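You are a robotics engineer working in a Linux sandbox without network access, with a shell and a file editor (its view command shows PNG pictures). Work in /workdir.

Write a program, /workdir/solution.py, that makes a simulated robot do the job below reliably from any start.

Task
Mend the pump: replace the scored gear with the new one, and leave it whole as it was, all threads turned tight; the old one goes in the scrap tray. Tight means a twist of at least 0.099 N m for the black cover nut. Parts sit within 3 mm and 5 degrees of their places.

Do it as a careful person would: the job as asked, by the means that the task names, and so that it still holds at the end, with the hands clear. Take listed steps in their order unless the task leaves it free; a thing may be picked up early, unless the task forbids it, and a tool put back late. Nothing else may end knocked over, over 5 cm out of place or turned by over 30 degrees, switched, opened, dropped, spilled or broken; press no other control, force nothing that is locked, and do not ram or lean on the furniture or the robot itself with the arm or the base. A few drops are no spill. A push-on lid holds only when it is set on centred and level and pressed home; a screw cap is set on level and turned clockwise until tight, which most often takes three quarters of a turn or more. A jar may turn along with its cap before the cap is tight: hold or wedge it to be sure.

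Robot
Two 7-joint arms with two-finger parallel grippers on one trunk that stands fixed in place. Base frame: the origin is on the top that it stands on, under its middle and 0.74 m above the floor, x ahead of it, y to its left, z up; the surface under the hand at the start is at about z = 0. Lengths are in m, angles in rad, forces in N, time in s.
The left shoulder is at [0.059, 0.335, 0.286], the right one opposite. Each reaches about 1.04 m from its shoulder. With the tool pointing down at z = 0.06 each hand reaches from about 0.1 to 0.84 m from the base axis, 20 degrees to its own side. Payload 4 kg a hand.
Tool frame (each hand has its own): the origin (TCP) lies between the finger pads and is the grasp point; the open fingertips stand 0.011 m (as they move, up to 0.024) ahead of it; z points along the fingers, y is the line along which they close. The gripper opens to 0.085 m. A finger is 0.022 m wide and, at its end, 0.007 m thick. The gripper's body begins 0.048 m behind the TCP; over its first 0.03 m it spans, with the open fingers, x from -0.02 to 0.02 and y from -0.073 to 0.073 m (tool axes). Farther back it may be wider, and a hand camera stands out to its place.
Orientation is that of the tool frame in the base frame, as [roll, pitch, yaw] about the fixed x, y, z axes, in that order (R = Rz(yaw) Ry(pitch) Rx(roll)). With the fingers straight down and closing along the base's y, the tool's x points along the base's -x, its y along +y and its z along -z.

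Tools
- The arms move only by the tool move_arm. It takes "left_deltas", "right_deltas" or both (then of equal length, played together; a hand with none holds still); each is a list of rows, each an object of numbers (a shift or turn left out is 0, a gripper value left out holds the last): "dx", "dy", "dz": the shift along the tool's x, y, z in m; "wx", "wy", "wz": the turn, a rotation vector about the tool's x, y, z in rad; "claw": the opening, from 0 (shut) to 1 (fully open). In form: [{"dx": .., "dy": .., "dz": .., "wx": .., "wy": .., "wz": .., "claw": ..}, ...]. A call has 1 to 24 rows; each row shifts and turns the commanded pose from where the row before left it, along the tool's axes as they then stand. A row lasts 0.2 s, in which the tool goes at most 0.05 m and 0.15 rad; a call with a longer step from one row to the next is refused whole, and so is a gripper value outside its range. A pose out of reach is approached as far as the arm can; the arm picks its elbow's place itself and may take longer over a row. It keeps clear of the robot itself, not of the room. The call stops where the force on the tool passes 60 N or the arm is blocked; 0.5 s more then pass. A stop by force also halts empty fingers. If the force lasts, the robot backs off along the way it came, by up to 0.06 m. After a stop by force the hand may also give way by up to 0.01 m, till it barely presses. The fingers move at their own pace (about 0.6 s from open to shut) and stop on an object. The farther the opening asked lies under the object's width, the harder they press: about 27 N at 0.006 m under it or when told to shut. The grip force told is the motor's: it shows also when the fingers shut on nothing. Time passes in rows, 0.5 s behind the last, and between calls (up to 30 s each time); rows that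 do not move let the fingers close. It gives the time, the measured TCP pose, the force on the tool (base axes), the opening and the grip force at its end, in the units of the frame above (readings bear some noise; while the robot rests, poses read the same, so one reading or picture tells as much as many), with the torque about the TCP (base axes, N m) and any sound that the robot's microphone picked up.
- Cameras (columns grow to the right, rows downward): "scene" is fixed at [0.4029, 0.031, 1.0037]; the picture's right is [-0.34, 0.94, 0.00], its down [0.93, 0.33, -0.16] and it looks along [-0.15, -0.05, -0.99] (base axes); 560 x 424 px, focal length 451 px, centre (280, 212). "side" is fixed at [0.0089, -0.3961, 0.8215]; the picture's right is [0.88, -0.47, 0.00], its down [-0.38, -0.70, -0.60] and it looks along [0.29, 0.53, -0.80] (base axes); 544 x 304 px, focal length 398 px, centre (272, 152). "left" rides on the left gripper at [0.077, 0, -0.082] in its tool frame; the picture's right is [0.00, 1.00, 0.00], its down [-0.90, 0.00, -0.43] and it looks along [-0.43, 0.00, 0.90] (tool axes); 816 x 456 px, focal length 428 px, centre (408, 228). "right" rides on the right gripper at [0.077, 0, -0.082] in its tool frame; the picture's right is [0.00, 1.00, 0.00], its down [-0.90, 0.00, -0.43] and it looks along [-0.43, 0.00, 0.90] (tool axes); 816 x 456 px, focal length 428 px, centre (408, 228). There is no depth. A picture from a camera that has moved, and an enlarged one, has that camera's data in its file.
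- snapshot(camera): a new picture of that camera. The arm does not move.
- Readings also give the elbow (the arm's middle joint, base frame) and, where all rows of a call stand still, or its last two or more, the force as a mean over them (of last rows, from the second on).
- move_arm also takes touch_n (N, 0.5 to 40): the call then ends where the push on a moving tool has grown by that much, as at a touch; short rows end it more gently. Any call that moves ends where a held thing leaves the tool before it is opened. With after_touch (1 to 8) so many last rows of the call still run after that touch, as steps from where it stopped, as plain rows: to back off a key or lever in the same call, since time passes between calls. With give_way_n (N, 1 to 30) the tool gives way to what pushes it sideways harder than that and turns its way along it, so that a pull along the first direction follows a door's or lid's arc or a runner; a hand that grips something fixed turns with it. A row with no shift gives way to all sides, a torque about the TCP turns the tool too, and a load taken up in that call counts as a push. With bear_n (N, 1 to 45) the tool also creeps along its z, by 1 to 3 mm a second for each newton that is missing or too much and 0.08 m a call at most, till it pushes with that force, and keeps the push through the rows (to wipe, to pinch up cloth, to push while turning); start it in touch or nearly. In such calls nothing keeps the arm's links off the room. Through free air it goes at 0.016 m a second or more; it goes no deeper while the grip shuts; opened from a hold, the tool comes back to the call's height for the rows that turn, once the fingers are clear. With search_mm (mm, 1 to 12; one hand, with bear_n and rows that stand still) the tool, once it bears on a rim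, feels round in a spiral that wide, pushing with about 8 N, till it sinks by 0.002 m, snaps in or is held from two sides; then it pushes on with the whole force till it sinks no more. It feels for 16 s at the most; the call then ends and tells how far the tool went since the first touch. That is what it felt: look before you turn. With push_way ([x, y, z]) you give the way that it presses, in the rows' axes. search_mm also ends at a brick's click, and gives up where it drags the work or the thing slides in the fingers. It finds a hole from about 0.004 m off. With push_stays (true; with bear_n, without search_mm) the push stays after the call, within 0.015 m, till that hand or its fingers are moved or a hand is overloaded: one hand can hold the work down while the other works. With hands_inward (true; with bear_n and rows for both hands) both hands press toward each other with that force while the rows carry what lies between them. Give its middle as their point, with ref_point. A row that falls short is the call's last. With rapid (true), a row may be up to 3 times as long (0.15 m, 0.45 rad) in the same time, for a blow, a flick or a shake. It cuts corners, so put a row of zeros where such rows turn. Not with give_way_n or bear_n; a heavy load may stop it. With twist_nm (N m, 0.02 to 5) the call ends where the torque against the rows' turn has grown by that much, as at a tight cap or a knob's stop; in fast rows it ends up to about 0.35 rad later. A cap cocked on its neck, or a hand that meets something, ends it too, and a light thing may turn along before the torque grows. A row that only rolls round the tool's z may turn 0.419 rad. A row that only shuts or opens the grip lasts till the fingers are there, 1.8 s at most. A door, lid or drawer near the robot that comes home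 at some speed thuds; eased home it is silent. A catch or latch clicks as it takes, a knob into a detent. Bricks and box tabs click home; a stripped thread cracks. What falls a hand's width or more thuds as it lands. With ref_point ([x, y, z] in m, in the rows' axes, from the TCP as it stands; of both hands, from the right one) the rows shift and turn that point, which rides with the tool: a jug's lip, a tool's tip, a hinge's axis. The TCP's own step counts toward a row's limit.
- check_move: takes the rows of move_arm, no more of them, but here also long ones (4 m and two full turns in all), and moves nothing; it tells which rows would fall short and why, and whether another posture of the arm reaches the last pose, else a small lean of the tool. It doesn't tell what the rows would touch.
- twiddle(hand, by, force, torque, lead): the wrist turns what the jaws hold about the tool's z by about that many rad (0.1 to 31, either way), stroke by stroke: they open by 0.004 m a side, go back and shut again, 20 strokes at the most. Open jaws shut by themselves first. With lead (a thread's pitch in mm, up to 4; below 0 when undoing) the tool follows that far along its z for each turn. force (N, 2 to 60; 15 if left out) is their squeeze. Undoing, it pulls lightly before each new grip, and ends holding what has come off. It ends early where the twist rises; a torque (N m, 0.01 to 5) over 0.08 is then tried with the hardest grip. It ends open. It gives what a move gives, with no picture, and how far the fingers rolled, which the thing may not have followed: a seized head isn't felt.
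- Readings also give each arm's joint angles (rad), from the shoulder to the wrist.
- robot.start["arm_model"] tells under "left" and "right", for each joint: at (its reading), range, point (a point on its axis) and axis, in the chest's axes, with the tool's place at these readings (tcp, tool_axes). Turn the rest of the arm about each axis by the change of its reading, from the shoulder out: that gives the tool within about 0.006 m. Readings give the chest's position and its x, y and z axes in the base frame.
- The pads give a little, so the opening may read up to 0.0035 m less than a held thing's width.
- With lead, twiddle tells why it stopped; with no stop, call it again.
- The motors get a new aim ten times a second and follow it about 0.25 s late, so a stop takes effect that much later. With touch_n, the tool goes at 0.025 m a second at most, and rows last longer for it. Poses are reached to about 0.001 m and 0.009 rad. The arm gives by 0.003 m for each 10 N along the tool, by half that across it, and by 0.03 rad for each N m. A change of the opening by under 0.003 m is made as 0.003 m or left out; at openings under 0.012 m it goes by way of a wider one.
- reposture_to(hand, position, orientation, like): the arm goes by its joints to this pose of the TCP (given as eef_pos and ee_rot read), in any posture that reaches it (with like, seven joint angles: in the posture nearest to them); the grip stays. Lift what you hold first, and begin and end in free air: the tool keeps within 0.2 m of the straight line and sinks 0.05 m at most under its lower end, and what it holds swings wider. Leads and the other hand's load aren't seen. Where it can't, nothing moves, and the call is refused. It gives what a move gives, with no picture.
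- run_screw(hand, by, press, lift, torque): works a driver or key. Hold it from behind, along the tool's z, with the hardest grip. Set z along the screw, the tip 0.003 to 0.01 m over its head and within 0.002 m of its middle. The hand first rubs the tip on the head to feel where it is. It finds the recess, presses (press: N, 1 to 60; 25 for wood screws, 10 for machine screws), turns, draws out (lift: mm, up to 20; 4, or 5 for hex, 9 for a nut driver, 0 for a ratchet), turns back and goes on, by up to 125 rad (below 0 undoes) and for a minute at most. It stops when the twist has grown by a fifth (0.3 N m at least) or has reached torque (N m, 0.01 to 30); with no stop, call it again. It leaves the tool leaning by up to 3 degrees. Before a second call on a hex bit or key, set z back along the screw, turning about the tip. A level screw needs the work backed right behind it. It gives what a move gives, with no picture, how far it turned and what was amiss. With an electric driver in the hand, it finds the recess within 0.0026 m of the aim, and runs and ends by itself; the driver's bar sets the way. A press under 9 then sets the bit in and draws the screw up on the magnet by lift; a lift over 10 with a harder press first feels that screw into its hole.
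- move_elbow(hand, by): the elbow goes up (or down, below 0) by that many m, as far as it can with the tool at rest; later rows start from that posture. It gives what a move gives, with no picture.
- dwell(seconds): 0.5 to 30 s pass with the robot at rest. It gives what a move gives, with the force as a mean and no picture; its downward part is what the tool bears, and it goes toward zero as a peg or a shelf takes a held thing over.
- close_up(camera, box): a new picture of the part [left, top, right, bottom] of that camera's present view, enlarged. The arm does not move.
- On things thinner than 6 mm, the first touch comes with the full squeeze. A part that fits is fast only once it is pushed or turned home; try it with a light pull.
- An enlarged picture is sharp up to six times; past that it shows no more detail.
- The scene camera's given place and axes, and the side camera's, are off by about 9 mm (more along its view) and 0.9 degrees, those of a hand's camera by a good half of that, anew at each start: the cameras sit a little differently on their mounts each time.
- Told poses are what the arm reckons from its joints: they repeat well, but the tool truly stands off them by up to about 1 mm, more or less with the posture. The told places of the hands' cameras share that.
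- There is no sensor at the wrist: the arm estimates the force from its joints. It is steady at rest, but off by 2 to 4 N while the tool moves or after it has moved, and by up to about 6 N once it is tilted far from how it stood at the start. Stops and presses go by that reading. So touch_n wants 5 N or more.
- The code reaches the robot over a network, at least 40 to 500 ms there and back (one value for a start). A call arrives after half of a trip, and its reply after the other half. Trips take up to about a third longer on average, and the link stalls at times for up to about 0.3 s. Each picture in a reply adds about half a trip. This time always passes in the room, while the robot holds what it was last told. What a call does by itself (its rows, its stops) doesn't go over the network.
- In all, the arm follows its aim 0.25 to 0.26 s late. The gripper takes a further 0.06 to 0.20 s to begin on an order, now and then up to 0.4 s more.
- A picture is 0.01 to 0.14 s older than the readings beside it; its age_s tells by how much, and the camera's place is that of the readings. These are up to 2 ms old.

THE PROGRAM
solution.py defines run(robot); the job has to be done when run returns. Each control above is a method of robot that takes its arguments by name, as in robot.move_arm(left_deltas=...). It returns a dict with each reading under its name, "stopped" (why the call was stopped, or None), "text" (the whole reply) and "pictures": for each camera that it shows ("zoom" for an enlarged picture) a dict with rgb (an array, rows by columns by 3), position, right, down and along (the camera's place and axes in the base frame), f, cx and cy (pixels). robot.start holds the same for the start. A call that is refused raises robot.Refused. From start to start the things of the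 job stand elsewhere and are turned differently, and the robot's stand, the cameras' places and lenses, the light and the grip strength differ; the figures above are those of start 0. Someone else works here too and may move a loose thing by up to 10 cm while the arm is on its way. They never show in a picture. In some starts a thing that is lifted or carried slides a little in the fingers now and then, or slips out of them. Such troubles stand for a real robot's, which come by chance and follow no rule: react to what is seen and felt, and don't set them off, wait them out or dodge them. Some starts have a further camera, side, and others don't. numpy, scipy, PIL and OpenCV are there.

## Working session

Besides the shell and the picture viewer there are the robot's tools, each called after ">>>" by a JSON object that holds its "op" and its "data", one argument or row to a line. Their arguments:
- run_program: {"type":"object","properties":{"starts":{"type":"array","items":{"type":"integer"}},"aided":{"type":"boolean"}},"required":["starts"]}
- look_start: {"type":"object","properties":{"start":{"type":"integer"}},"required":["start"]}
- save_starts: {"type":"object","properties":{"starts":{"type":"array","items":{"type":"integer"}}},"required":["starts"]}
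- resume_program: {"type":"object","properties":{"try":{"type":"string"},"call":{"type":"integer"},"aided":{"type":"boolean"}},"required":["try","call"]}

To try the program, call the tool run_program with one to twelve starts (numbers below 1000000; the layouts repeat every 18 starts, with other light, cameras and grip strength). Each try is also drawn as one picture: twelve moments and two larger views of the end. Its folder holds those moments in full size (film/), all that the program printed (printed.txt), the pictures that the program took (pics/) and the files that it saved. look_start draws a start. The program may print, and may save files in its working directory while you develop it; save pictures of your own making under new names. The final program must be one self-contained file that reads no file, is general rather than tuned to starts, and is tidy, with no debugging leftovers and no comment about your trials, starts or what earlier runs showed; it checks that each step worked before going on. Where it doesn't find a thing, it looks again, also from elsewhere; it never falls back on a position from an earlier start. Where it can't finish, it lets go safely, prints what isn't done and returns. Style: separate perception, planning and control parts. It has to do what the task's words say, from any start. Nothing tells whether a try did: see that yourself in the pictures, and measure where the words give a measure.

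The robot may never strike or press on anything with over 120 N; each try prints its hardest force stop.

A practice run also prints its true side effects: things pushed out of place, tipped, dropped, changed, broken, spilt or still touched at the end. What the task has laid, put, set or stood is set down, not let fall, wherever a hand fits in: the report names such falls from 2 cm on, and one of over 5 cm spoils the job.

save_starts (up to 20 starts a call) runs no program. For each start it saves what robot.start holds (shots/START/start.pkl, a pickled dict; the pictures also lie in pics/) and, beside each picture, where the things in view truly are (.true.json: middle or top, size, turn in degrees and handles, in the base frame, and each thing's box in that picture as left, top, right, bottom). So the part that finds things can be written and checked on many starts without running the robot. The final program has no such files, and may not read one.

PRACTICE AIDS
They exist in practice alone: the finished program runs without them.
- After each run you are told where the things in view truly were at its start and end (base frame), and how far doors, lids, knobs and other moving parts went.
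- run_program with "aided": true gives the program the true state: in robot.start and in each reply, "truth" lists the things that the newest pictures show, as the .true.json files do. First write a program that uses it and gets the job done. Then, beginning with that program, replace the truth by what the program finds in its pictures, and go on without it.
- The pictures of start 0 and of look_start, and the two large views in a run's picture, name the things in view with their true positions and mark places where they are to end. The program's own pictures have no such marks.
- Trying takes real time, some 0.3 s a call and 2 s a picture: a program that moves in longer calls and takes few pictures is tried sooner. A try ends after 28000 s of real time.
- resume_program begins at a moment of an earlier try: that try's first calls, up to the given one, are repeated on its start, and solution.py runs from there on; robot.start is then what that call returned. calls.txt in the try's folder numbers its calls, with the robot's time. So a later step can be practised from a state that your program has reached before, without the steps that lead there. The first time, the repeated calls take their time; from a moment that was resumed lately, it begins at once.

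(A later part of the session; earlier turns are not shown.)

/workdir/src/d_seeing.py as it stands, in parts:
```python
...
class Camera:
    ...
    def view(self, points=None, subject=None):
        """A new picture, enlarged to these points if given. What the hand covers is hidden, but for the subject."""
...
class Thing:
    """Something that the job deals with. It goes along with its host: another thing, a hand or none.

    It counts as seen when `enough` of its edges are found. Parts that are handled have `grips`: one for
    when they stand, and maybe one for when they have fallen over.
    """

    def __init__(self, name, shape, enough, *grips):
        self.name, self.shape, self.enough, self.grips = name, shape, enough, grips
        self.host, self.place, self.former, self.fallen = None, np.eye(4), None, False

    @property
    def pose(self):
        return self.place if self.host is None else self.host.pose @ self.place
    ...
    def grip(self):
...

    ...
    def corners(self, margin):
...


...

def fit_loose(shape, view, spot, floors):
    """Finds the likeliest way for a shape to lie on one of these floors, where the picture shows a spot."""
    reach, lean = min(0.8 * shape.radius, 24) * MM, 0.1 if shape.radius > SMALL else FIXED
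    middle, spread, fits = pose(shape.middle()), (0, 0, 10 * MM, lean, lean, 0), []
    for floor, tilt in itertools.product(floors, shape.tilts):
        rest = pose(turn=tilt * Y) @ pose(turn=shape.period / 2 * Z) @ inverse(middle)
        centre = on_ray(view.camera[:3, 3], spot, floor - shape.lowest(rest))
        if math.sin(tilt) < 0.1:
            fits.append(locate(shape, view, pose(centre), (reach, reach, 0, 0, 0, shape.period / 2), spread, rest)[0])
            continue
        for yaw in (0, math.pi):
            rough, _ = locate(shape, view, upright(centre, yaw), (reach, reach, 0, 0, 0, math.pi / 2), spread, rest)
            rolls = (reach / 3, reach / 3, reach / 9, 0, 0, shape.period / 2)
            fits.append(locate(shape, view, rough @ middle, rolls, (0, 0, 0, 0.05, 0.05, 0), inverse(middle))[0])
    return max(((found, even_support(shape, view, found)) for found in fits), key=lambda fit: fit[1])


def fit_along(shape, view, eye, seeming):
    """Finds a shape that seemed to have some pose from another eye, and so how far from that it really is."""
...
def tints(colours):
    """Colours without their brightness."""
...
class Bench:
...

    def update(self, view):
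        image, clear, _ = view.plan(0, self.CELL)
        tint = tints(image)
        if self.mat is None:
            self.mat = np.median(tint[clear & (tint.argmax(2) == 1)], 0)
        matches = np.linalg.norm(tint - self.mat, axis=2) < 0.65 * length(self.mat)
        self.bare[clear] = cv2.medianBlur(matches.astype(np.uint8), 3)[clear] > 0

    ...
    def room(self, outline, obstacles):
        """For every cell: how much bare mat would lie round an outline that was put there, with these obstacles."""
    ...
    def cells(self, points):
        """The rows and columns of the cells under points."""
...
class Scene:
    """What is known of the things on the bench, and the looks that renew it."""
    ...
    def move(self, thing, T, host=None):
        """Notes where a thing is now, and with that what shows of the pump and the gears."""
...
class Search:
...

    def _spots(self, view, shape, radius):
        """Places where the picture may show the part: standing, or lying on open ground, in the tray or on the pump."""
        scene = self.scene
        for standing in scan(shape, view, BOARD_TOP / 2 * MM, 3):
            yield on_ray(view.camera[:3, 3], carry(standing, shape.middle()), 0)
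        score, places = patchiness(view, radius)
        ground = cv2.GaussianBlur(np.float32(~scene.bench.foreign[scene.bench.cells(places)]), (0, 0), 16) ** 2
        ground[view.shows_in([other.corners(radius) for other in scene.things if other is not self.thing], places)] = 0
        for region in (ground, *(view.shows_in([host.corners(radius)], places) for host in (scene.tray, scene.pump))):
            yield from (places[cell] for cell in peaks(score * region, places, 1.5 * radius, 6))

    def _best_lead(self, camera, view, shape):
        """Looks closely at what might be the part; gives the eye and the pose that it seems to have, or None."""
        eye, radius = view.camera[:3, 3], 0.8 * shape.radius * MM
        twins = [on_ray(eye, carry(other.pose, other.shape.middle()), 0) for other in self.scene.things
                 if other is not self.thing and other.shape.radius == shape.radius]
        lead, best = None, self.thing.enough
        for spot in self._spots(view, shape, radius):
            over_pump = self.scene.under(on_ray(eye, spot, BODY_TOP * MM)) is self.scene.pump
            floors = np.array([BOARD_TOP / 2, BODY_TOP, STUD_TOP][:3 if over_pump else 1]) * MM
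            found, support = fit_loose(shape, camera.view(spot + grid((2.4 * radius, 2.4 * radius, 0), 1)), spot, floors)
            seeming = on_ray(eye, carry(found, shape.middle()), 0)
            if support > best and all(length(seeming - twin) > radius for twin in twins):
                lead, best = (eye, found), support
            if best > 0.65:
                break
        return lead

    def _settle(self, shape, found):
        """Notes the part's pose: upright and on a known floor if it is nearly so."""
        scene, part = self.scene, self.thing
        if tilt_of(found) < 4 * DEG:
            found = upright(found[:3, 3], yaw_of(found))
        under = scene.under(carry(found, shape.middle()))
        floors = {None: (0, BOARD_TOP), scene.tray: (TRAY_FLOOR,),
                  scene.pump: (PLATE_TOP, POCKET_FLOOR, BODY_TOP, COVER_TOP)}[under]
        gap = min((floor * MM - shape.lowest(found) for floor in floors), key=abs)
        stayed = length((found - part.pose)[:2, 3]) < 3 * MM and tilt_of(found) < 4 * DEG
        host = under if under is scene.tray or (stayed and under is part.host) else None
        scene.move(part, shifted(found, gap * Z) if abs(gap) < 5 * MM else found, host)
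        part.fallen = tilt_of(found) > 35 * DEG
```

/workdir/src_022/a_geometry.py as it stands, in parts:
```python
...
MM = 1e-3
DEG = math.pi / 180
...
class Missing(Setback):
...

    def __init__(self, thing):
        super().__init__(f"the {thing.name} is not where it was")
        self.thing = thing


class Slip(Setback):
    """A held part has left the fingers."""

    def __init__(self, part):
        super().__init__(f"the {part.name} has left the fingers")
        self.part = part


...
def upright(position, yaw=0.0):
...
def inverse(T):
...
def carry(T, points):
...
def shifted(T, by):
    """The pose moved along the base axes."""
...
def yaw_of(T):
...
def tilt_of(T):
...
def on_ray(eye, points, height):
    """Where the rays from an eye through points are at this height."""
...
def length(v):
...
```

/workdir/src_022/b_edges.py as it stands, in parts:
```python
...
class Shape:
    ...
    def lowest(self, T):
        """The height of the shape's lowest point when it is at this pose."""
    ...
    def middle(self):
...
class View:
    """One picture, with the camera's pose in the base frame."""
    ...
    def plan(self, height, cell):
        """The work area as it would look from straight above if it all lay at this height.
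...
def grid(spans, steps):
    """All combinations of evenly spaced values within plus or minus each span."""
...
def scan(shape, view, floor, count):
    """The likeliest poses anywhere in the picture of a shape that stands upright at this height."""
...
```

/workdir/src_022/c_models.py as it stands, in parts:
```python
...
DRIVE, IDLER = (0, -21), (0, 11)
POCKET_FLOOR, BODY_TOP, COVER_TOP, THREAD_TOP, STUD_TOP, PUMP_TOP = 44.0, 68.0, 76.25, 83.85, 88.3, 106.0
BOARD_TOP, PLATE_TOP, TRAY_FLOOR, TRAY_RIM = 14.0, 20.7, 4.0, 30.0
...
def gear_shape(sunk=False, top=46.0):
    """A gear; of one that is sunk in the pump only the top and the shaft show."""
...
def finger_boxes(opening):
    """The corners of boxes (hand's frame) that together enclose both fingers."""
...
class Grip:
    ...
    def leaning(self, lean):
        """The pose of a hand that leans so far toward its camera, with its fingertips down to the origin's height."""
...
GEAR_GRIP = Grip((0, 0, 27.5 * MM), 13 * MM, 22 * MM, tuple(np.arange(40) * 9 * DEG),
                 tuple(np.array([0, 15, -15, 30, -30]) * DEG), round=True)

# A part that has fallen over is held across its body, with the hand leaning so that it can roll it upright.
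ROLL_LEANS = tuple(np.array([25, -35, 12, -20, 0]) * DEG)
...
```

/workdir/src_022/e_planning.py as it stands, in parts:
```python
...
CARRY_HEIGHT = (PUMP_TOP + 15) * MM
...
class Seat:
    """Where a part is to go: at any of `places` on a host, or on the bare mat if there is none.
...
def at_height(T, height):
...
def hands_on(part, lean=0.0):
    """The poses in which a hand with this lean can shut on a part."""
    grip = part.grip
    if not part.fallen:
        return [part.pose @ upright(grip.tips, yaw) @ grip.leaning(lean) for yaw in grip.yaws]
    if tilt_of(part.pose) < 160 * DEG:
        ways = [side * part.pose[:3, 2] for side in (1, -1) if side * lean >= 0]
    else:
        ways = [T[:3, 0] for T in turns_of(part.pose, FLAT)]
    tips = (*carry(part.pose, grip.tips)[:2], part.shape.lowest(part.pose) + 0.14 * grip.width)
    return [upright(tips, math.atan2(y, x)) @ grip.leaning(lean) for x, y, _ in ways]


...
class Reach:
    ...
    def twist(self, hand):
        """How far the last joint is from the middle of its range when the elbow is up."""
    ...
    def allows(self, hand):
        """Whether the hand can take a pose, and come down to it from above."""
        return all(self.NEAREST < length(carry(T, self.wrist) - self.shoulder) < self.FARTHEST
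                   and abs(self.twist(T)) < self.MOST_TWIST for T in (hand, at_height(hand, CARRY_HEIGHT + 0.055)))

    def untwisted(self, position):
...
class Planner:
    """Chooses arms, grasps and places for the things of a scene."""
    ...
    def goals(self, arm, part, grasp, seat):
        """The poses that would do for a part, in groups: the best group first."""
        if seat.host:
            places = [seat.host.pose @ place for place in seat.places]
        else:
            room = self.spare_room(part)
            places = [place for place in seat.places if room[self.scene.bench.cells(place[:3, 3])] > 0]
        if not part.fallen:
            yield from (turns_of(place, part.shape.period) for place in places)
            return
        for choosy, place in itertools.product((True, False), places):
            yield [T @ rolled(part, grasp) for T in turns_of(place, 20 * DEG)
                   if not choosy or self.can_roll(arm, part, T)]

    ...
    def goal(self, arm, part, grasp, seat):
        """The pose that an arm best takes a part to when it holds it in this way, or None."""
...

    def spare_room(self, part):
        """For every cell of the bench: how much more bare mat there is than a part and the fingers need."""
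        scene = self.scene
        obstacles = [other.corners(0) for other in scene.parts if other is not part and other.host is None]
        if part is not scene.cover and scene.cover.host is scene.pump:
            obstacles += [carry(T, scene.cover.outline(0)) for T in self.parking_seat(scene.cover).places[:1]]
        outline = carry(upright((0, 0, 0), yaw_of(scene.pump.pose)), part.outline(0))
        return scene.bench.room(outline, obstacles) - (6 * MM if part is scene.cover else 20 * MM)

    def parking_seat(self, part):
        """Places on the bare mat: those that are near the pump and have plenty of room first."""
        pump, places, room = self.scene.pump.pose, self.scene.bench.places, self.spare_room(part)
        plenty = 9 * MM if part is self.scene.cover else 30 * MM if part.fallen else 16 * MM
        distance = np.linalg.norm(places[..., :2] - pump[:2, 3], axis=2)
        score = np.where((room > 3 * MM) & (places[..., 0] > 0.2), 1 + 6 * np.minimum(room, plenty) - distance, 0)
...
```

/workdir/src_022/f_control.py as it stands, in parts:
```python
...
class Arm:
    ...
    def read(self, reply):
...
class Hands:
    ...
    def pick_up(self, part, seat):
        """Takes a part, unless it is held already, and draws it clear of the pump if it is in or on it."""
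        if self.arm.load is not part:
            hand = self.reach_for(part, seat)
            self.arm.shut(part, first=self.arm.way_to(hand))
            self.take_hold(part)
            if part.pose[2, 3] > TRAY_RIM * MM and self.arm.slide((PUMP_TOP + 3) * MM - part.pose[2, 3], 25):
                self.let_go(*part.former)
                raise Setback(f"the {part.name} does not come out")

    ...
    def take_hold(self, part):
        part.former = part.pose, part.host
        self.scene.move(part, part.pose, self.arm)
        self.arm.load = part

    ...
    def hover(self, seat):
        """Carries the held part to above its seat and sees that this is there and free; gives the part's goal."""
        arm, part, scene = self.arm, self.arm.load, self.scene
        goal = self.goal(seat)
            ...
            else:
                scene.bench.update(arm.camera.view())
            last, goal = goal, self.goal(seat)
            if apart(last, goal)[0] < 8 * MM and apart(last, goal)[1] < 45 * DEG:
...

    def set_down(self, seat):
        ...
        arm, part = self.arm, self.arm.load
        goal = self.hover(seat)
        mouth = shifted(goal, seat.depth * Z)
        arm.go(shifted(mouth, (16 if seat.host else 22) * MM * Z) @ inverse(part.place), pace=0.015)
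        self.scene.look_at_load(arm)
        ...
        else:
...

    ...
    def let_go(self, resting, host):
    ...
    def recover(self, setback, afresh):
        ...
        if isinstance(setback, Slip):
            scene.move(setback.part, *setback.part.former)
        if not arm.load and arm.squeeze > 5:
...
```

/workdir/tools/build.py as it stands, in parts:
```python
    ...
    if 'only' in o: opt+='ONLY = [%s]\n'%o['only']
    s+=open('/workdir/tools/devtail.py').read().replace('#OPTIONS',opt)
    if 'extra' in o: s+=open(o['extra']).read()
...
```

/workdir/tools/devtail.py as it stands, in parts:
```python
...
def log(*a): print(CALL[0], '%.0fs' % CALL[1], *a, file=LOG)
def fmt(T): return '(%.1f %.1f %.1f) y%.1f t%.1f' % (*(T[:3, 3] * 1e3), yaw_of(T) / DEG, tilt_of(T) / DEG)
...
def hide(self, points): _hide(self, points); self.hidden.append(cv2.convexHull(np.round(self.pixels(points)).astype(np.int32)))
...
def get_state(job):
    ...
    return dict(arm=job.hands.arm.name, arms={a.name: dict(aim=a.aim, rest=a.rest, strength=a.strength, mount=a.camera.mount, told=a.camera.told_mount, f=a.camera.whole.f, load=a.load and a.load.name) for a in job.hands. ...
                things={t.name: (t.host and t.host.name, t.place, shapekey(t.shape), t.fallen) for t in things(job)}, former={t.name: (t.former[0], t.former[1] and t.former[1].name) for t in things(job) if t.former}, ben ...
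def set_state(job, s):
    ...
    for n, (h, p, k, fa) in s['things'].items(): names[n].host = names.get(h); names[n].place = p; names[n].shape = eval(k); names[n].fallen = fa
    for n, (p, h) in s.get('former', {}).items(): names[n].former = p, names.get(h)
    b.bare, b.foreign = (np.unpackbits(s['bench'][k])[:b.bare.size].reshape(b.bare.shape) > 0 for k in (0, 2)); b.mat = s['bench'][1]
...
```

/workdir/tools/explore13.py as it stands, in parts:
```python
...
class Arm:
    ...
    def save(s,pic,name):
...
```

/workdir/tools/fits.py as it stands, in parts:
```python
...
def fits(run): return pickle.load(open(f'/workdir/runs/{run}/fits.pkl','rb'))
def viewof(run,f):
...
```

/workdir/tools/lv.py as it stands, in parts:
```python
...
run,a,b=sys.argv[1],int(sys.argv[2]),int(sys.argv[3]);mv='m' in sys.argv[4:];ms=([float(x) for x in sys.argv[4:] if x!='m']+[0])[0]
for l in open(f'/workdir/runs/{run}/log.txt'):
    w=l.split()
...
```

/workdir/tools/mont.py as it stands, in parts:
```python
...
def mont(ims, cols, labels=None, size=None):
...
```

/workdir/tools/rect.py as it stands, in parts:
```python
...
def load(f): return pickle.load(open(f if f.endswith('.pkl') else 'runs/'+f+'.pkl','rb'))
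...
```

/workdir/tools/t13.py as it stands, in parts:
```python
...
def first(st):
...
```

View /workdir/view/o.png

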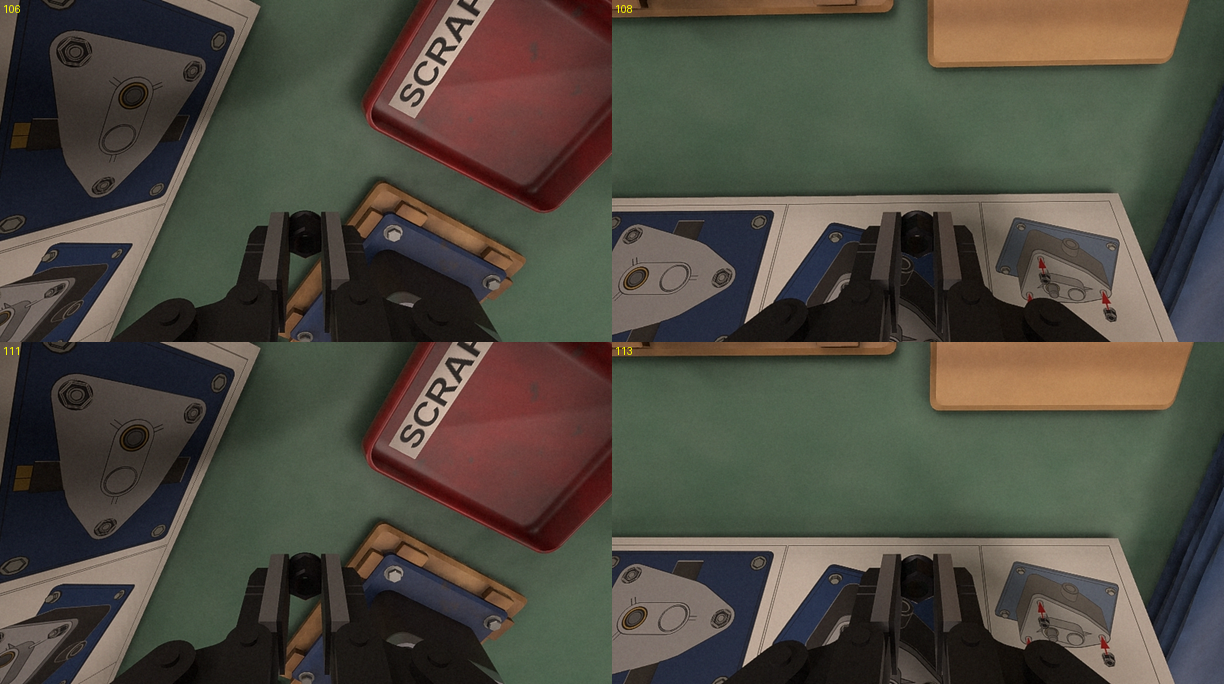

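```bash
cd /workdir && cat tools/t17.py | head -40; cat > tools/t18.py <<'E'
from dev import *
from PIL import Image
import json
run='023_start52'
s=pickle.load(open(f'/workdir/runs/{run}/stateS105.pkl','rb'))
def scene_of(s):
    sc=Scene(); names={t.name:t for t in sc.things}
    class A:
        pose=np.eye(4)
    for n,(h,p,k,fa) in s['things'].items():
        names[n].host=names.get(h, A if h else None); names[n].place=p; names[n].shape=eval(k); names[n].fallen=fa
    b=sc.bench
    b.bare,b.foreign=(np.unpackbits(s['bench'][k])[:b.bare.size].reshape(b.bare.shape)>0 for k in (0,2)); b.mat=s['bench'][1]
    b.heights=4*b.CELL*cv2.distanceTransform(b.foreign.astype(np.uint8),cv2.DIST_L2,5)
    return sc
def picview(run,n,s,arm='left',w=0.0127):
    j=json.load(open(f'/workdir/runs/{run}/pics/{n}_{arm}.json')); j['rgb']=np.array(Image.open(f'/workdir/runs/{run}/pics/{n}_{arm}.png').convert('RGB'))
    told=np.eye(4); told[:3]=np.column_stack([j[k] for k in ("right","down","along","position")])
    a=s['arms'][arm]; hand=told@inverse(a['told']); v=View(j,hand@a['mount'])
    for b in finger_boxes(w): v.hide(carry(inverse(a['mount']),b))
    return v
if __name__=='__main__':
    sc=scene_of(s); P=Planner(sc); ims=[]
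    for n in ('106','108','111','113'):
        sc.bench.update(picview(run,n,s))
        c=P.parking_seat(sc.cover).places[0]; room=P.spare_room(sc.nuts[0])
        print(n,'cover place',c[:2,3],'room A %.1f B %.1f'%tuple(1e3*room[sc.bench.cells(np.array(p))] for p in ((.367,-.186,0),(.379,.02,0))))
        ims.append(np.dstack([sc.bench.bare*200]*3).astype('u1'))
    from mont import mont
    mont(ims,4).save('/workdir/view/o.png')
E
cd tools && cat ../runs/023_start52/pics/106_left.json | head -c 600; python t18.py
```

```text
from fits import *
_l=locate;L=[]
def locate2(*a,**k): r=_l(*a,**k);L.append(r);return r
fit_loose.__globals__['locate']=locate2
for a in '021_start40:132 021_start40:273 021_start40:239 021_start38:159 021_start38:116 021_start40:45 021_start40:92 021_start40:100 020_start41:68 020_start41:21 020_start41:25 020_start41:30 020_start41:33 020_start41:38 021_start40:134 021_start40:137 021_start40:141 021_start40:142'.split():
    run,n=a.split(':');F=[f for f in fits(run) if f['n']==int(n)];f=F[0];v=viewof(run,f);sh=eval(f['key']);L.clear()
    spot=on_ray(v.camera[:3,3],f['frame'][:3,3],0);t=time.time();T,s=fit_loose(sh,v,spot,[7*MM]);print(a[9:],f['key'][:3],fmt(T),'%.2f'%s,' '.join('%.0f/%.0f'%(100*b,100*even_support(sh,v,A)) for A,b in L))
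{"position": [0.4059, -0.2532, 0.2285], "right": [-0.8654, -0.5012, -0.0], "down": [-0.4531, 0.7824, 0.4273], "along": [-0.2142, 0.3697, -0.9041], "f": 428.5, "cx": 408.0, "cy": 228.0, "age_s": 0.031}106 cover place [ 0.37  -0.016] room A 13.6 B -20.0
108 cover place [ 0.364 -0.088] room A 13.6 B 17.2
111 cover place [ 0.37  -0.016] room A 13.6 B -20.0
113 cover place [ 0.364 -0.088] room A 13.6 B 17.2
```

```bash
cd /workdir && python - <<'E'
import re
def sub(f,a,b):
    s=open(f).read(); assert s.count(a)==1,(f,a,s.count(a)); open(f,'w').write(s.replace(a,b))
sub('src/d_seeing.py','''    def update(self, view):
        image, clear, _ = view.plan(0, self.CELL)
        tint = tints(image)
''','''    def update(self, view, centre=Z, radius=np.inf):
        """Renews the map of the bare mat, within a radius of a place."""
        image, clear, _ = view.plan(0, self.CELL)
        clear &= np.linalg.norm(self.places[..., :2] - centre[:2], axis=2) < radius
        tint = tints(image)
''')
sub('src/e_planning.py','''        if seat.host:
            places = [seat.host.pose @ place for place in seat.places]
        else:
            room = self.spare_room(part)
            places = [place for place in seat.places if room[self.scene.bench.cells(place[:3, 3])] > 0]
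''','''        places = [seat.host.pose @ place if seat.host else place for place in seat.places]
''')
sub('src/e_planning.py','''    def spare_room(self, part):
        """For every cell of the bench: how much more bare mat there is than a part and the fingers need."""
        scene = self.scene
        obstacles = [other.corners(0) for other in scene.parts if other is not part and other.host is None]
        if part is not scene.cover and scene.cover.host is scene.pump:
            obstacles += [carry(T, scene.cover.outline(0)) for T in self.parking_seat(scene.cover).places[:1]]
        outline = carry(upright((0, 0, 0), yaw_of(scene.pump.pose)), part.outline(0))
        return scene.bench.room(outline, obstacles) - (6 * MM if part is scene.cover else 20 * MM)

    def parking_seat(self, part):
        """Places on the bare mat: those that are near the pump and have plenty of room first."""
        pump, places, room = self.scene.pump.pose, self.scene.bench.places, self.spare_room(part)
        plenty = 9 * MM if part is self.scene.cover else 30 * MM if part.fallen else 16 * MM
''','''    def spare_room(self, part, reserved=()):
        """For every cell of the bench: how much more bare mat there is than a part and the fingers need."""
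        scene = self.scene
        obstacles = [other.corners(0) for other in scene.parts if other is not part and other.host is None]
        outline = carry(upright((0, 0, 0), yaw_of(scene.pump.pose)), part.outline(0))
        return scene.bench.room(outline, [*obstacles, *reserved]) - (6 * MM if part is scene.cover else 20 * MM)

    def still_free(self, part, seat):
        """A seat on the mat without those places that have turned out to be taken."""
        room = self.spare_room(part)
        return Seat(None, tuple(place for place in seat.places if room[self.scene.bench.cells(place[:3, 3])] > 0))

    def parking_seat(self, part):
        """Places on the bare mat: those that are near the pump and have plenty of room first.

        The best place for the cover is kept free while that is still on the pump.
        """
        cover, reserved = self.scene.cover, []
        if part is not cover and cover.host is self.scene.pump:
            reserved = [carry(T, cover.outline(0)) for T in self.parking_seat(cover).places[:1]]
        pump, places, room = self.scene.pump.pose, self.scene.bench.places, self.spare_room(part, reserved)
        plenty = 9 * MM if part is cover else 30 * MM if part.fallen else 16 * MM
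''')
sub('src/f_control.py','''                scene.bench.update(arm.camera.view())
''','''                scene.bench.update(arm.camera.view(), goal[:3, 3], (part.shape.radius + 25) * MM)
                seat = self.planner.still_free(part, seat)
''')
E
cat tools/x_fault.py; for s in 53 54 57; do grep -n "SETBACK\|STEP 5\|FAULT" runs/023_start$s/log.txt | cut -c1-120 | tail -8; done
```

```text
DONE = set(); RNG = [None]
def once(key):
    if RNG[0] is None: RNG[0] = np.random.default_rng(int(JOB[0].hands.arms[0].camera.whole.f * 1000))
    if key in DONE: return False
    DONE.add(key); return True
def release(h, T):
    a = h.arm; a.go(T, pace=0.01); log('DROP', a.load.name, fmt(a.load.pose))
    a.run([a.opening + 0.012, a.aim, a.aim]); a.go(shifted(a.aim, 0.045 * Z)); a.set_jaws(0.0)
def jiggle(s): return np.r_[RNG[0].normal(0, s, 2), 0]
def misplace(t, d=0.07):
    k = RNG[0].uniform(0, 6.3); t.put(shifted(t.pose, (d * math.cos(k), d * math.sin(k), 0)) @ pose(turn=0.3 * Z), t.host); log('MISPLACE', t.name)
_pick = Hands.pick_up
def pick_up(self, part, seat):
    k = NOW[0]; sc = self.scene
    if k == 7 and once('7a'): misplace(sc.cover, 0.05)
    _pick(self, part, seat); a = self.arm
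    if k == 4 and once('4'): release(self, shifted(a.aim, jiggle(0.003)))
    if k == 5 and once('5a'): release(self, shifted(a.aim, jiggle(0.002) - 0.025 * Z))
    if k == 5 and not part.fallen and once('5b'): misplace(sc.tray)
    if k == 6 and once('6a'): misplace(sc.pump, 0.03)
    if k == 7 and once('7b'): release(self, shifted(a.aim, 0.07 * Z))
Hands.pick_up = pick_up
_line = Hands.line_up
def line_up(self, mouth):
    if NOW[0] == 6 and once('6b'): release(self, shifted(self.arm.aim, jiggle(0.002)) @ pose(turn=0.25 * Z))
    if NOW[0] == 8 and once('8'): release(self, shifted(self.arm.aim, jiggle(0.002)))
    _line(self, mouth)
Hands.line_up = line_up
264:222 473s SETBACK no place stays free for the third nut
289:244 500s SETBACK the cover has left the fingers
310:264 524s STEP 5 scrapping the scored gear
325:277 541s SETBACK the scored gear has left the fingers
327:278 542s STEP 5 scrapping the scored gear
332:282 545s SETBACK the scored gear is not where it was
275:220 459s SETBACK the cover has left the fingers
296:240 482s STEP 5 scrapping the scored gear
311:253 499s SETBACK the scored gear has left the fingers
313:254 500s STEP 5 scrapping the scored gear
318:258 502s SETBACK the scored gear is not where it was
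278:225 485s SETBACK the cover has left the fingers
299:245 509s STEP 5 scrapping the scored gear
314:258 527s SETBACK the scored gear has left the fingers
316:259 528s STEP 5 scrapping the scored gear
321:263 531s SETBACK the scored gear is not where it was
```

```bash
cd /workdir && sed -n 322,400p runs/023_start53/log.txt | cut -c1-150 | grep -v " l move\| r move" | head -50; cat tools/sh.py
```

```text
277 541s SETBACK the scored gear has left the fingers
278 542s STEP 5 scrapping the scored gear
281 545s    fit#88 pump(False) (294.2 51.5 1.0) y0.2 t0.1 sup 0.91 n 619 mv [ 0.2  0.1 -0. ] 0.1 TRUE [294.  52.  51.] -90.0 0
282 545s    fit#89 gear(True) (293.1 58.2 45.0) y13.2 t0.0 sup 0.16 n 311 mv [-1.1 -4.2 -0. ] -5.0 TRUE [294.  71.  77.] -90.0 59
282 545s SETBACK the scored gear is not where it was
286 551s    fit#91 gear(True) (293.3 59.3 45.0) y17.7 t0.0 sup 0.20 n 340 mv [-0.9 -3.1  0. ] -0.5 TRUE [294.  71.  77.] -90.0 59
287 551s    loose#92 gear() (294.0 33.4 22.2) y35.4 t0.3 sup 0.38 TRUE [294.  31.  75.] -71.0 0
288 551s    loose#93 gear() (250.9 240.7 14.9) y38.7 t0.0 sup 0.74 TRUE [251. 241.  37.] -177.0 0
289 551s    loose#94 gear() (294.7 28.9 63.0) y-1.0 t2.5 sup 0.55 TRUE [294.  31.  75.] -71.0 0
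290 551s    loose#95 gear() (523.8 -83.9 43.3) y-177.8 t122.1 sup 0.27 TRUE [294.  31.  75.] -71.0 0
291 551s    loose#96 gear() (369.2 330.9 40.5) y-93.3 t125.4 sup 0.19 TRUE [251. 241.  37.] -177.0 0
292 551s    loose#97 gear() (214.6 331.3 40.2) y-64.0 t125.4 sup 0.19 TRUE [251. 241.  37.] -177.0 0
293 551s    loose#98 gear() (330.8 -385.1 37.2) y-66.5 t119.7 sup 0.18 TRUE [294.  31.  75.] -71.0 0
294 551s    loose#99 gear() (362.2 294.6 33.1) y47.9 t119.9 sup 0.16 TRUE [251. 241.  37.] -177.0 0
295 551s    loose#100 gear() (96.3 398.3 39.0) y144.3 t119.7 sup 0.23 TRUE [251. 241.  37.] -177.0 0
296 551s    loose#101 gear() (399.9 -164.5 43.6) y70.5 t120.8 sup 0.36 TRUE [294.  31.  75.] -71.0 0
297 551s    loose#102 gear() (287.4 -212.8 27.7) y-159.8 t119.3 sup 0.18 TRUE [294.  31.  75.] -71.0 0
298 551s    loose#103 gear() (364.7 -216.3 36.0) y82.6 t115.1 sup 0.24 TRUE [294.  31.  75.] -71.0 0
299 551s    loose#104 gear() (383.2 -161.0 39.8) y-78.0 t121.0 sup 0.31 TRUE [294.  31.  75.] -71.0 0
300 551s    loose#105 gear() (408.1 -128.6 37.0) y-90.6 t119.9 sup 0.28 TRUE [294.  31.  75.] -71.0 0
301 551s    loose#106 gear() (269.9 -92.4 37.4) y-97.3 t120.2 sup 0.21 TRUE [294.  31.  75.] -71.0 0
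302 551s    loose#107 gear() (293.9 30.4 52.8) y1.2 t0.5 sup 0.48 TRUE [294.  31.  75.] -71.0 0
303 551s    loose#108 gear() (292.9 29.5 60.9) y3.9 t2.1 sup 0.56 TRUE [294.  31.  75.] -71.0 0
304 551s    loose#109 gear() (246.8 -14.8 109.9) y20.5 t94.0 sup 0.30 TRUE [294.  31.  75.] -71.0 0
305 551s    loose#110 gear() (241.0 105.1 110.0) y-96.8 t117.5 sup 0.27 TRUE [294.  71.  77.] -90.0 59
306 551s    loose#111 gear() (346.5 -18.3 69.5) y-155.4 t93.5 sup 0.27 TRUE [294.  31.  75.] -71.0 0
307 551s    loose#112 gear() (312.2 94.8 116.5) y-173.8 t88.7 sup 0.24 TRUE [294.  71.  77.] -90.0 59
310 685s    fit#114 gear(True) (296.0 58.3 45.0) y4.4 t0.0 sup 0.14 n 335 mv [ 1.8 -4.  -0. ] -13.8 TRUE [294.  71.  77.] -90.0 59
311 685s    loose#115 gear() (251.2 240.3 15.2) y38.9 t0.1 sup 0.83 TRUE [251. 241.  37.] -177.0 0
312 685s    loose#116 gear() (294.4 30.8 45.8) y37.4 t0.2 sup 0.44 TRUE [294.  31.  75.] -71.0 0
313 685s    loose#117 gear() (234.6 101.5 21.3) y104.1 t90.8 sup 0.29 TRUE [294.  71.  77.] -90.0 59
314 685s    loose#118 gear() (403.3 172.1 36.6) y-162.2 t117.6 sup 0.14 TRUE [294.  71.  77.] -90.0 59
315 685s    loose#119 gear() (426.0 290.5 34.3) y-174.9 t94.4 sup 0.19 TRUE [251. 241.  37.] -177.0 0
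316 685s    loose#120 gear() (194.0 306.2 30.2) y28.0 t117.1 sup 0.15 TRUE [251. 241.  37.] -177.0 0
317 685s    loose#121 gear() (365.0 311.1 21.2) y-158.1 t89.7 sup 0.14 TRUE [251. 241.  37.] -177.0 0
318 685s    loose#122 gear() (357.3 169.9 32.4) y-66.7 t92.1 sup 0.26 TRUE [294.  71.  77.] -90.0 59
319 685s    loose#123 gear() (362.5 169.1 31.1) y25.0 t121.6 sup 0.14 TRUE [294.  71.  77.] -90.0 59
320 685s    loose#124 gear() (414.7 -112.5 35.1) y-160.2 t119.7 sup 0.24 TRUE [294.  31.  75.] -71.0 0
321 685s    loose#125 gear() (367.0 -187.2 10.3) y25.0 t85.7 sup 0.19 TRUE [294.  31.  75.] -71.0 0
322 685s    loose#126 gear() (390.1 -166.9 38.8) y92.5 t120.8 sup 0.26 TRUE [294.  31.  75.] -71.0 0
323 685s    loose#127 gear() (256.8 -168.2 19.3) y-99.5 t89.8 sup 0.17 TRUE [294.  31.  75.] -71.0 0
324 685s    loose#128 gear() (402.1 -189.8 30.4) y-60.0 t119.3 sup 0.14 TRUE [294.  31.  75.] -71.0 0
325 685s    loose#129 gear() (271.2 -88.6 35.0) y-9.0 t118.6 sup 0.30 TRUE [294.  31.  75.] -71.0 0
326 685s    loose#130 gear() (294.5 30.9 46.2) y1.3 t0.2 sup 0.41 TRUE [294.  31.  75.] -71.0 0
327 685s    loose#131 gear() (302.0 52.0 107.5) y130.5 t88.6 sup 0.22 TRUE [294.  71.  77.] -90.0 59
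328 685s    loose#132 gear() (245.0 -53.6 34.2) y-110.9 t118.9 sup 0.15 TRUE [294.  31.  75.] -71.0 0
329 685s    loose#133 gear() (296.9 123.4 116.9) y-162.5 t121.6 sup 0.33 TRUE [294.  71.  77.] -90.0 59
330 685s    loose#134 gear() (355.8 124.3 95.5) y-162.2 t88.0 sup 0.37 TRUE [294.  71.  77.] -90.0 59
331 685s    loose#135 gear() (288.1 21.6 12.1) y37.3 t2.3 sup 0.28 TRUE [294.  31.  75.] -71.0 0
334 802s    fit#137 gear(True) (293.9 62.3 45.0) y17.0 t0.0 sup 0.18 n 325 mv [-0.2 -0.1  0. ] -1.2 TRUE [294.  71.  77.] -90.0 59
"""sh.py W H COLS run:n ... : best fit overlays, cropped"""
from fits import *
w,h,cols=map(int,sys.argv[1:4]);ims=[]
for a in sys.argv[4:]:
    run,n=a.split(':');n=int(n);f=max((f for f in fits(run) if f['n']==n),key=lambda f:f['s']);v=viewof(run,f);sh=eval(f['key'])
    px=v.project(carry(f['T'],sh.box()));sc=min(4,.8*min(w,h)/np.ptp(px,axis=0).max())
    v0=overlay(v,[(sh,f['T'])],scale=sc,crop=(w,h),gamma=.55);ims.append(v0)
mont(ims,cols,[a[-9:] for a in sys.argv[4:]]).save('/workdir/view/o.png')
```

```bash
cd /workdir/tools && python sh.py 400 300 3 023_start53:89 023_start53:91 023_start54:$(grep -m1 -B3 "SETBACK the scored gear is not" ../runs/023_start54/log.txt | grep -o "fit#[0-9]*" | tail -1 | cut -c5-)
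```

```text
(no output)
```

View /workdir/view/o.png

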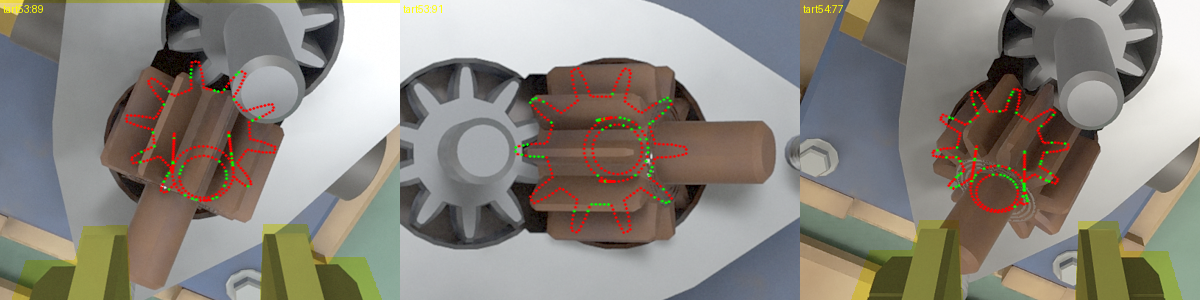

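```bash
cd /workdir && python - <<'E'
def sub(f,a,b):
    s=open(f).read(); assert s.count(a)==1,(f,a,s.count(a)); open(f,'w').write(s.replace(a,b))
sub('src/d_seeing.py','''def fit_loose(shape, view, spot, floors):
    """Finds the likeliest way for a shape to lie on one of these floors, where the picture shows a spot."""
''','''def fit_loose(shape, view, spot, rests):
    """Finds how a shape lies where the picture shows a spot. `rests` are the floors (mm) and tilts to try."""
''')
sub('src/d_seeing.py','''    for floor, tilt in itertools.product(floors, shape.tilts):
''','''    for floor, tilt in rests:
''')
sub('src/d_seeing.py','floor - shape.lowest(rest))','floor * MM - shape.lowest(rest))')
E
cat > tools/t19.py <<'E'
from fits import *
import re
for run in ('023_start53','023_start54','023_start57'):
    L=open(f'/workdir/runs/{run}/log.txt').read(); L=L[L.index('SETBACK the scored gear has left'):]
    ns=[int(m) for m in re.findall(r'fit#(\d+) gear\(True\)',L)]; print(run,ns,re.findall(r'fit#\d+ gear\(True\).*(TRUE.*)',L)[0])
    F=fits(run); last=None
    for n in ns[:5]:
        f=[f for f in F if f['n']==n][0]; v=viewof(run,f); sh=gear_shape()
        spot=on_ray(v.camera[:3,3],(f['frame'][:3,3]*[1,1,0])+[0,0,0.075],0); t=time.time()
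        T,s=fit_loose(sh,v,spot,[(60,t*DEG) for t in (15,30,45,60)])
        out=f'  {n} {fmt(T)} mid {carry(T,sh.middle())*1e3} sup {s:.2f} {time.time()-t:.1f}s'
        if last is not None:
            A,s2=fit_along(sh,v,*last); out+=f' | along {fmt(A)} low {sh.lowest(A)*1e3:.1f} {s2:.2f}'
        print(out); last=(v.camera[:3,3],T)
E
cd tools && python t19.py
```

```text
023_start53 [89, 91, 114, 137, 160, 183, 206] TRUE [294.  71.  77.] -90.0 59
  89 (294.3 50.7 65.7) yaw 125.9 tilt 59.4 mid [294.257  65.634  74.545] sup 0.72 8.5s
  91 (293.9 50.7 66.1) yaw 126.0 tilt 59.4 mid [293.903  65.608  74.911] sup 0.73 8.4s | along (294.0 50.9 65.0) yaw 126.0 tilt 59.4 low 49.2 0.72
  114 (294.6 50.6 66.0) yaw 90.0 tilt 59.4 mid [294.551  65.506  74.839] sup 0.80 8.5s | along (294.2 50.6 65.5) yaw 126.0 tilt 59.4 low 49.6 0.78
  137 (293.6 50.8 66.4) yaw 125.9 tilt 59.3 mid [293.588  65.715  75.228] sup 0.73 8.1s | along (294.1 50.8 65.6) yaw 89.9 tilt 59.3 low 49.8 0.73
  160 (294.0 50.9 66.8) yaw 126.0 tilt 59.3 mid [293.947  65.852  75.658] sup 0.80 8.0s | along (293.8 50.9 66.2) yaw 126.0 tilt 59.3 low 50.3 0.78
023_start54 [77, 79, 102, 125, 148, 171, 194] TRUE [297.  70.  84.] -75.0 33
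  77 (291.3 57.3 65.2) yaw 100.2 tilt 33.5 mid [295.155  66.067  79.622] sup 0.77 7.8s
  79 (290.9 57.1 65.9) yaw 100.1 tilt 33.3 mid [294.882  65.73   80.389] sup 0.78 8.2s | along (291.1 57.3 65.2) yaw 100.1 tilt 33.4 low 55.2 0.77
  102 (291.1 57.1 66.3) yaw 100.1 tilt 33.5 mid [295.05   65.823  80.723] sup 0.83 8.6s | along (291.0 57.0 65.7) yaw 100.1 tilt 33.5 low 55.7 0.82
  125 (290.1 56.9 65.5) yaw 100.2 tilt 33.5 mid [294.105  65.569  79.936] sup 0.76 8.5s | along (290.5 57.0 64.6) yaw 100.2 tilt 33.5 low 54.5 0.74
  148 (290.7 56.9 65.9) yaw 100.4 tilt 33.4 mid [294.641  65.647  80.401] sup 0.78 8.1s | along (290.5 56.9 65.4) yaw 100.3 tilt 33.4 low 55.4 0.76
023_start57 [79, 81, 104, 127, 150, 173, 196] TRUE [294.   0.  83.] -89.0 36
  79 (294.1 -14.1 64.8) yaw 90.6 tilt 35.7 mid [293.827  -3.952  78.883] sup 0.71 8.0s
  81 (293.4 -14.1 66.0) yaw 90.7 tilt 35.4 mid [293.206  -4.104  80.16 ] sup 0.77 7.6s | along (293.7 -14.0 64.5) yaw 90.7 tilt 35.4 low 54.0 0.77
  104 (297.1 -16.3 68.5) yaw 128.2 tilt 44.5 mid [294.866  -4.337  80.844] sup 0.32 7.2s | along (293.6 -14.3 63.6) yaw 90.9 tilt 35.5 low 53.0 0.76
  127 (293.4 -14.4 66.0) yaw 126.9 tilt 35.5 mid [293.222  -4.338  80.124] sup 0.75 7.4s | along (295.4 -17.1 64.1) yaw 128.9 tilt 42.4 low 51.9 0.21
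  150 (293.9 -12.1 67.6) yaw 127.1 tilt 33.1 mid [293.474  -2.629  82.085] sup 0.52 7.5s | along (293.9 -14.1 64.1) yaw 126.8 tilt 35.5 low 53.6 0.74
```

```bash
cd /workdir && python - <<'E'
def sub(f,a,b):
    s=open(f).read(); assert s.count(a)==1,(f,a,s.count(a)); open(f,'w').write(s.replace(a,b))
sub('src/a_geometry.py','''    def __init__(self, thing):
        super().__init__(f"the {thing.name} is not where it was")
        self.thing = thing


class Slip(Setback):
    """A held part has left the fingers."""

    def __init__(self, part):
        super().__init__(f"the {part.name} has left the fingers")
        self.part = part
''','''    how = "is not where it was"

    def __init__(self, thing):
        super().__init__(f"the {thing.name} {self.how}")
        self.thing = thing


class Slip(Missing):
    """A held part has left the fingers."""

    how = "has left the fingers"
''')
sub('src/c_models.py','''# A part that has fallen over is held''','''MOST_LEAN = 40 * DEG

# A part that has fallen over is held''')
sub('src/c_models.py','''round=True)

MOST_LEAN''','''round=True)
MOST_LEAN''')
sub('src/d_seeing.py','''        scene = self.scene
        for standing in scan(shape, view, BOARD_TOP / 2 * MM, 3):
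''','''        scene = self.scene
        if shape is gear_shape():
            yield on_ray(view.camera[:3, 3], self._pocket(), 0)
        for standing in scan(shape, view, BOARD_TOP / 2 * MM, 3):
''')
sub('src/d_seeing.py','''    def _spots(self, view, shape, radius):
        """Places where the picture may show the part: standing, or lying on open ground, in the tray or on the pump."""
''','''    def _pocket(self):
        return carry(self.scene.pump.pose, np.array([*IDLER, COVER_TOP]) * MM)

    def _rests(self, shape, eye, spot):
        """The floors and tilts at which the part may rest where the picture shows a spot."""
        high = on_ray(eye, spot, COVER_TOP * MM)
        floors = (BOARD_TOP / 2, BODY_TOP, STUD_TOP) if self.scene.under(high) is self.scene.pump else (BOARD_TOP / 2,)
        rests = list(itertools.product(floors, shape.tilts))
        if shape is gear_shape() and length(high - self._pocket()) < 5 * MM:
            rests += [((POCKET_FLOOR + BODY_TOP) / 2, tilt) for tilt in np.arange(12, 80, 12) * DEG]
        return rests

    def _spots(self, view, shape, radius):
        """Places where the picture may show the part: in the gear's pocket, on open ground, the tray or the pump."""
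''')
sub('src/d_seeing.py','''            over_pump = self.scene.under(on_ray(eye, spot, BODY_TOP * MM)) is self.scene.pump
            floors = np.array([BOARD_TOP / 2, BODY_TOP, STUD_TOP][:3 if over_pump else 1]) * MM
            found, support = fit_loose(shape, camera.view(spot + grid((2.4 * radius, 2.4 * radius, 0), 1)), spot, floors)
''','''            closely = camera.view(spot + grid((2.4 * radius, 2.4 * radius, 0), 1))
            found, support = fit_loose(shape, closely, spot, self._rests(shape, eye, spot))
''')
sub('src/d_seeing.py','''        scene, part = self.scene, self.thing
        if tilt_of(found) < 4 * DEG:
            found = upright(found[:3, 3], yaw_of(found))
        under = scene.under(carry(found, shape.middle()))
        floors = {None: (0, BOARD_TOP), scene.tray: (TRAY_FLOOR,),
                  scene.pump: (PLATE_TOP, POCKET_FLOOR, BODY_TOP, COVER_TOP)}[under]
        gap = min((floor * MM - shape.lowest(found) for floor in floors), key=abs)
        stayed = length((found - part.pose)[:2, 3]) < 3 * MM and tilt_of(found) < 4 * DEG
        host = under if under is scene.tray or (stayed and under is part.host) else None
        scene.move(part, shifted(found, gap * Z) if abs(gap) < 5 * MM else found, host)
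        part.fallen = tilt_of(found) > 35 * DEG
''','''        scene, part = self.scene, self.thing
        level = tilt_of(found) < 4 * DEG
        found = upright(found[:3, 3], yaw_of(found)) if level else found
        under = scene.under(carry(found, shape.middle()))
        floors = {None: (0, BOARD_TOP), scene.tray: (TRAY_FLOOR,),
                  scene.pump: (PLATE_TOP, POCKET_FLOOR, BODY_TOP, COVER_TOP) if level else (PLATE_TOP,)}[under]
        gap = min((floor * MM - shape.lowest(found) for floor in floors), key=abs)
        stayed = level and length((found - part.pose)[:2, 3]) < 3 * MM
        host = under if under is scene.tray or (stayed and under is part.host) else None
        scene.move(part, shifted(found, gap * Z) if abs(gap) < 5 * MM else found, host)
        part.fallen = tilt_of(found) > MOST_LEAN + max(part.grips[0].leans)
''')
sub('src/d_seeing.py','''    when they stand, and maybe one for when they have fallen over.
''','''    when they stand, and maybe one for when they have fallen over. While a part is held, `likely` is the
    pose and the host at which it is first looked for if it should slip.
''')
sub('src/d_seeing.py','self.host, self.place, self.former, self.fallen','self.host, self.place, self.likely, self.fallen')
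sub('src/e_planning.py','''        return [part.pose @ upright(grip.tips, yaw) @ grip.leaning(lean) for yaw in grip.yaws]
''','''        hands = [part.pose @ upright(grip.tips, yaw) @ grip.leaning(lean) for yaw in grip.yaws]
        least_slope = min(abs(hand[2, 1]) for hand in hands)
        return [hand for hand in hands if abs(hand[2, 1]) < least_slope + 0.1]
''')
sub('src/e_planning.py','''    """The poses in which a hand with this lean can shut on a part."""''','''    """The poses in which a hand with this lean can shut on a part, with its jaws closing as level as may be."""''')
sub('src/e_planning.py','''        return all(self.NEAREST < length(carry(T, self.wrist) - self.shoulder) < self.FARTHEST
                   and abs(self.twist(T)) < self.MOST_TWIST for T in (hand, at_height(hand, CARRY_HEIGHT + 0.055)))
''','''        return tilt_of(hand) < MOST_LEAN and abs(self.twist(hand)) < self.MOST_TWIST and all(
            self.NEAREST < length(carry(T, self.wrist) - self.shoulder) < self.FARTHEST
            for T in (hand, at_height(hand, CARRY_HEIGHT + 0.055)))
''')
sub('src/f_control.py','self.let_go(*part.former)','self.let_go(*part.likely)')
sub('src/f_control.py','part.former = part.pose, part.host','part.likely = part.pose, part.host')
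sub('src/f_control.py','''        goal = self.hover(seat)
        mouth =''','''        goal = self.hover(seat)
        part.likely = goal, seat.host
        mouth =''')
sub('src/f_control.py','scene.move(setback.part, *setback.part.former)','scene.move(setback.thing, *setback.thing.likely)')
s=open('tools/devtail.py').read().replace('t.former','t.likely').replace('names[n].former','names[n].likely'); open('tools/devtail.py','w').write(s)
E
grep -n "former" src/*.py; cat tools/build.py; cat tools/lv.py
```

```text
"""build.py final | dev [resume=RUN:STEP] [until=N] [only=a,b] [extra=file]"""
import sys,glob,base64,pickle
s=''.join(open(f).read().rstrip('\n')+'\n' for f in sorted(glob.glob('/workdir/src/[a-z]_*.py')))
if sys.argv[1]=='dev':
    o=dict(a.split('=') for a in sys.argv[2:]);opt=''
    if 'resume' in o:
        r,k=o['resume'].split(':');b=open(f'/workdir/runs/{r}/state{k}.pkl','rb').read();opt+='RESUME = %r\n'%base64.b64encode(b);print('resume call',pickle.loads(b)['call'])
    if 'until' in o: opt+='UNTIL = %s\n'%o['until']
    if 'only' in o: opt+='ONLY = [%s]\n'%o['only']
    s+=open('/workdir/tools/devtail.py').read().replace('#OPTIONS',opt)
    if 'extra' in o: s+=open(o['extra']).read()
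open('/workdir/solution.py','w').write(s);compile(s,'solution.py','exec');print(len(s.split('\n')),'lines')
"""lv.py RUN from to [m] [minsup]: compact log"""
import sys,re
run,a,b=sys.argv[1],int(sys.argv[2]),int(sys.argv[3]);mv='m' in sys.argv[4:];ms=([float(x) for x in sys.argv[4:] if x!='m']+[0])[0]
for l in open(f'/workdir/runs/{run}/log.txt'):
    w=l.split()
    if not w or not w[0].isdigit() or not a<=int(w[0])<=b: continue
    if w[2] in 'lr':
        if not mv and 'STOP' not in l: continue
        l=re.sub(r'err \[.*?\] \[.*?\] ','',l);l=re.sub(r' q \[.*?\]','',l)
    m=re.search(r'sup (\S+)',l)
    if m and float(m[1])<ms: continue
    if 'height' in l: continue
    l=re.sub(r' n \d+ mv \[.*?\] \S+','',l);l=re.sub(r'^(\d+) \d+s',r'\1',l)
    print(re.sub(r' +',' ',l).replace('TRUE','T').replace('fit','').replace('()','').replace('. ',' ').replace('.]',']').replace('.0 ',' ').replace('SETBACK','SB').rstrip()[:150])
```

```bash
cd /workdir && python tools/build.py dev until=9 extra=tools/x_fault.py && python -m pyflakes solution.py 2>/dev/null | head
```

```text
1978 lines
```

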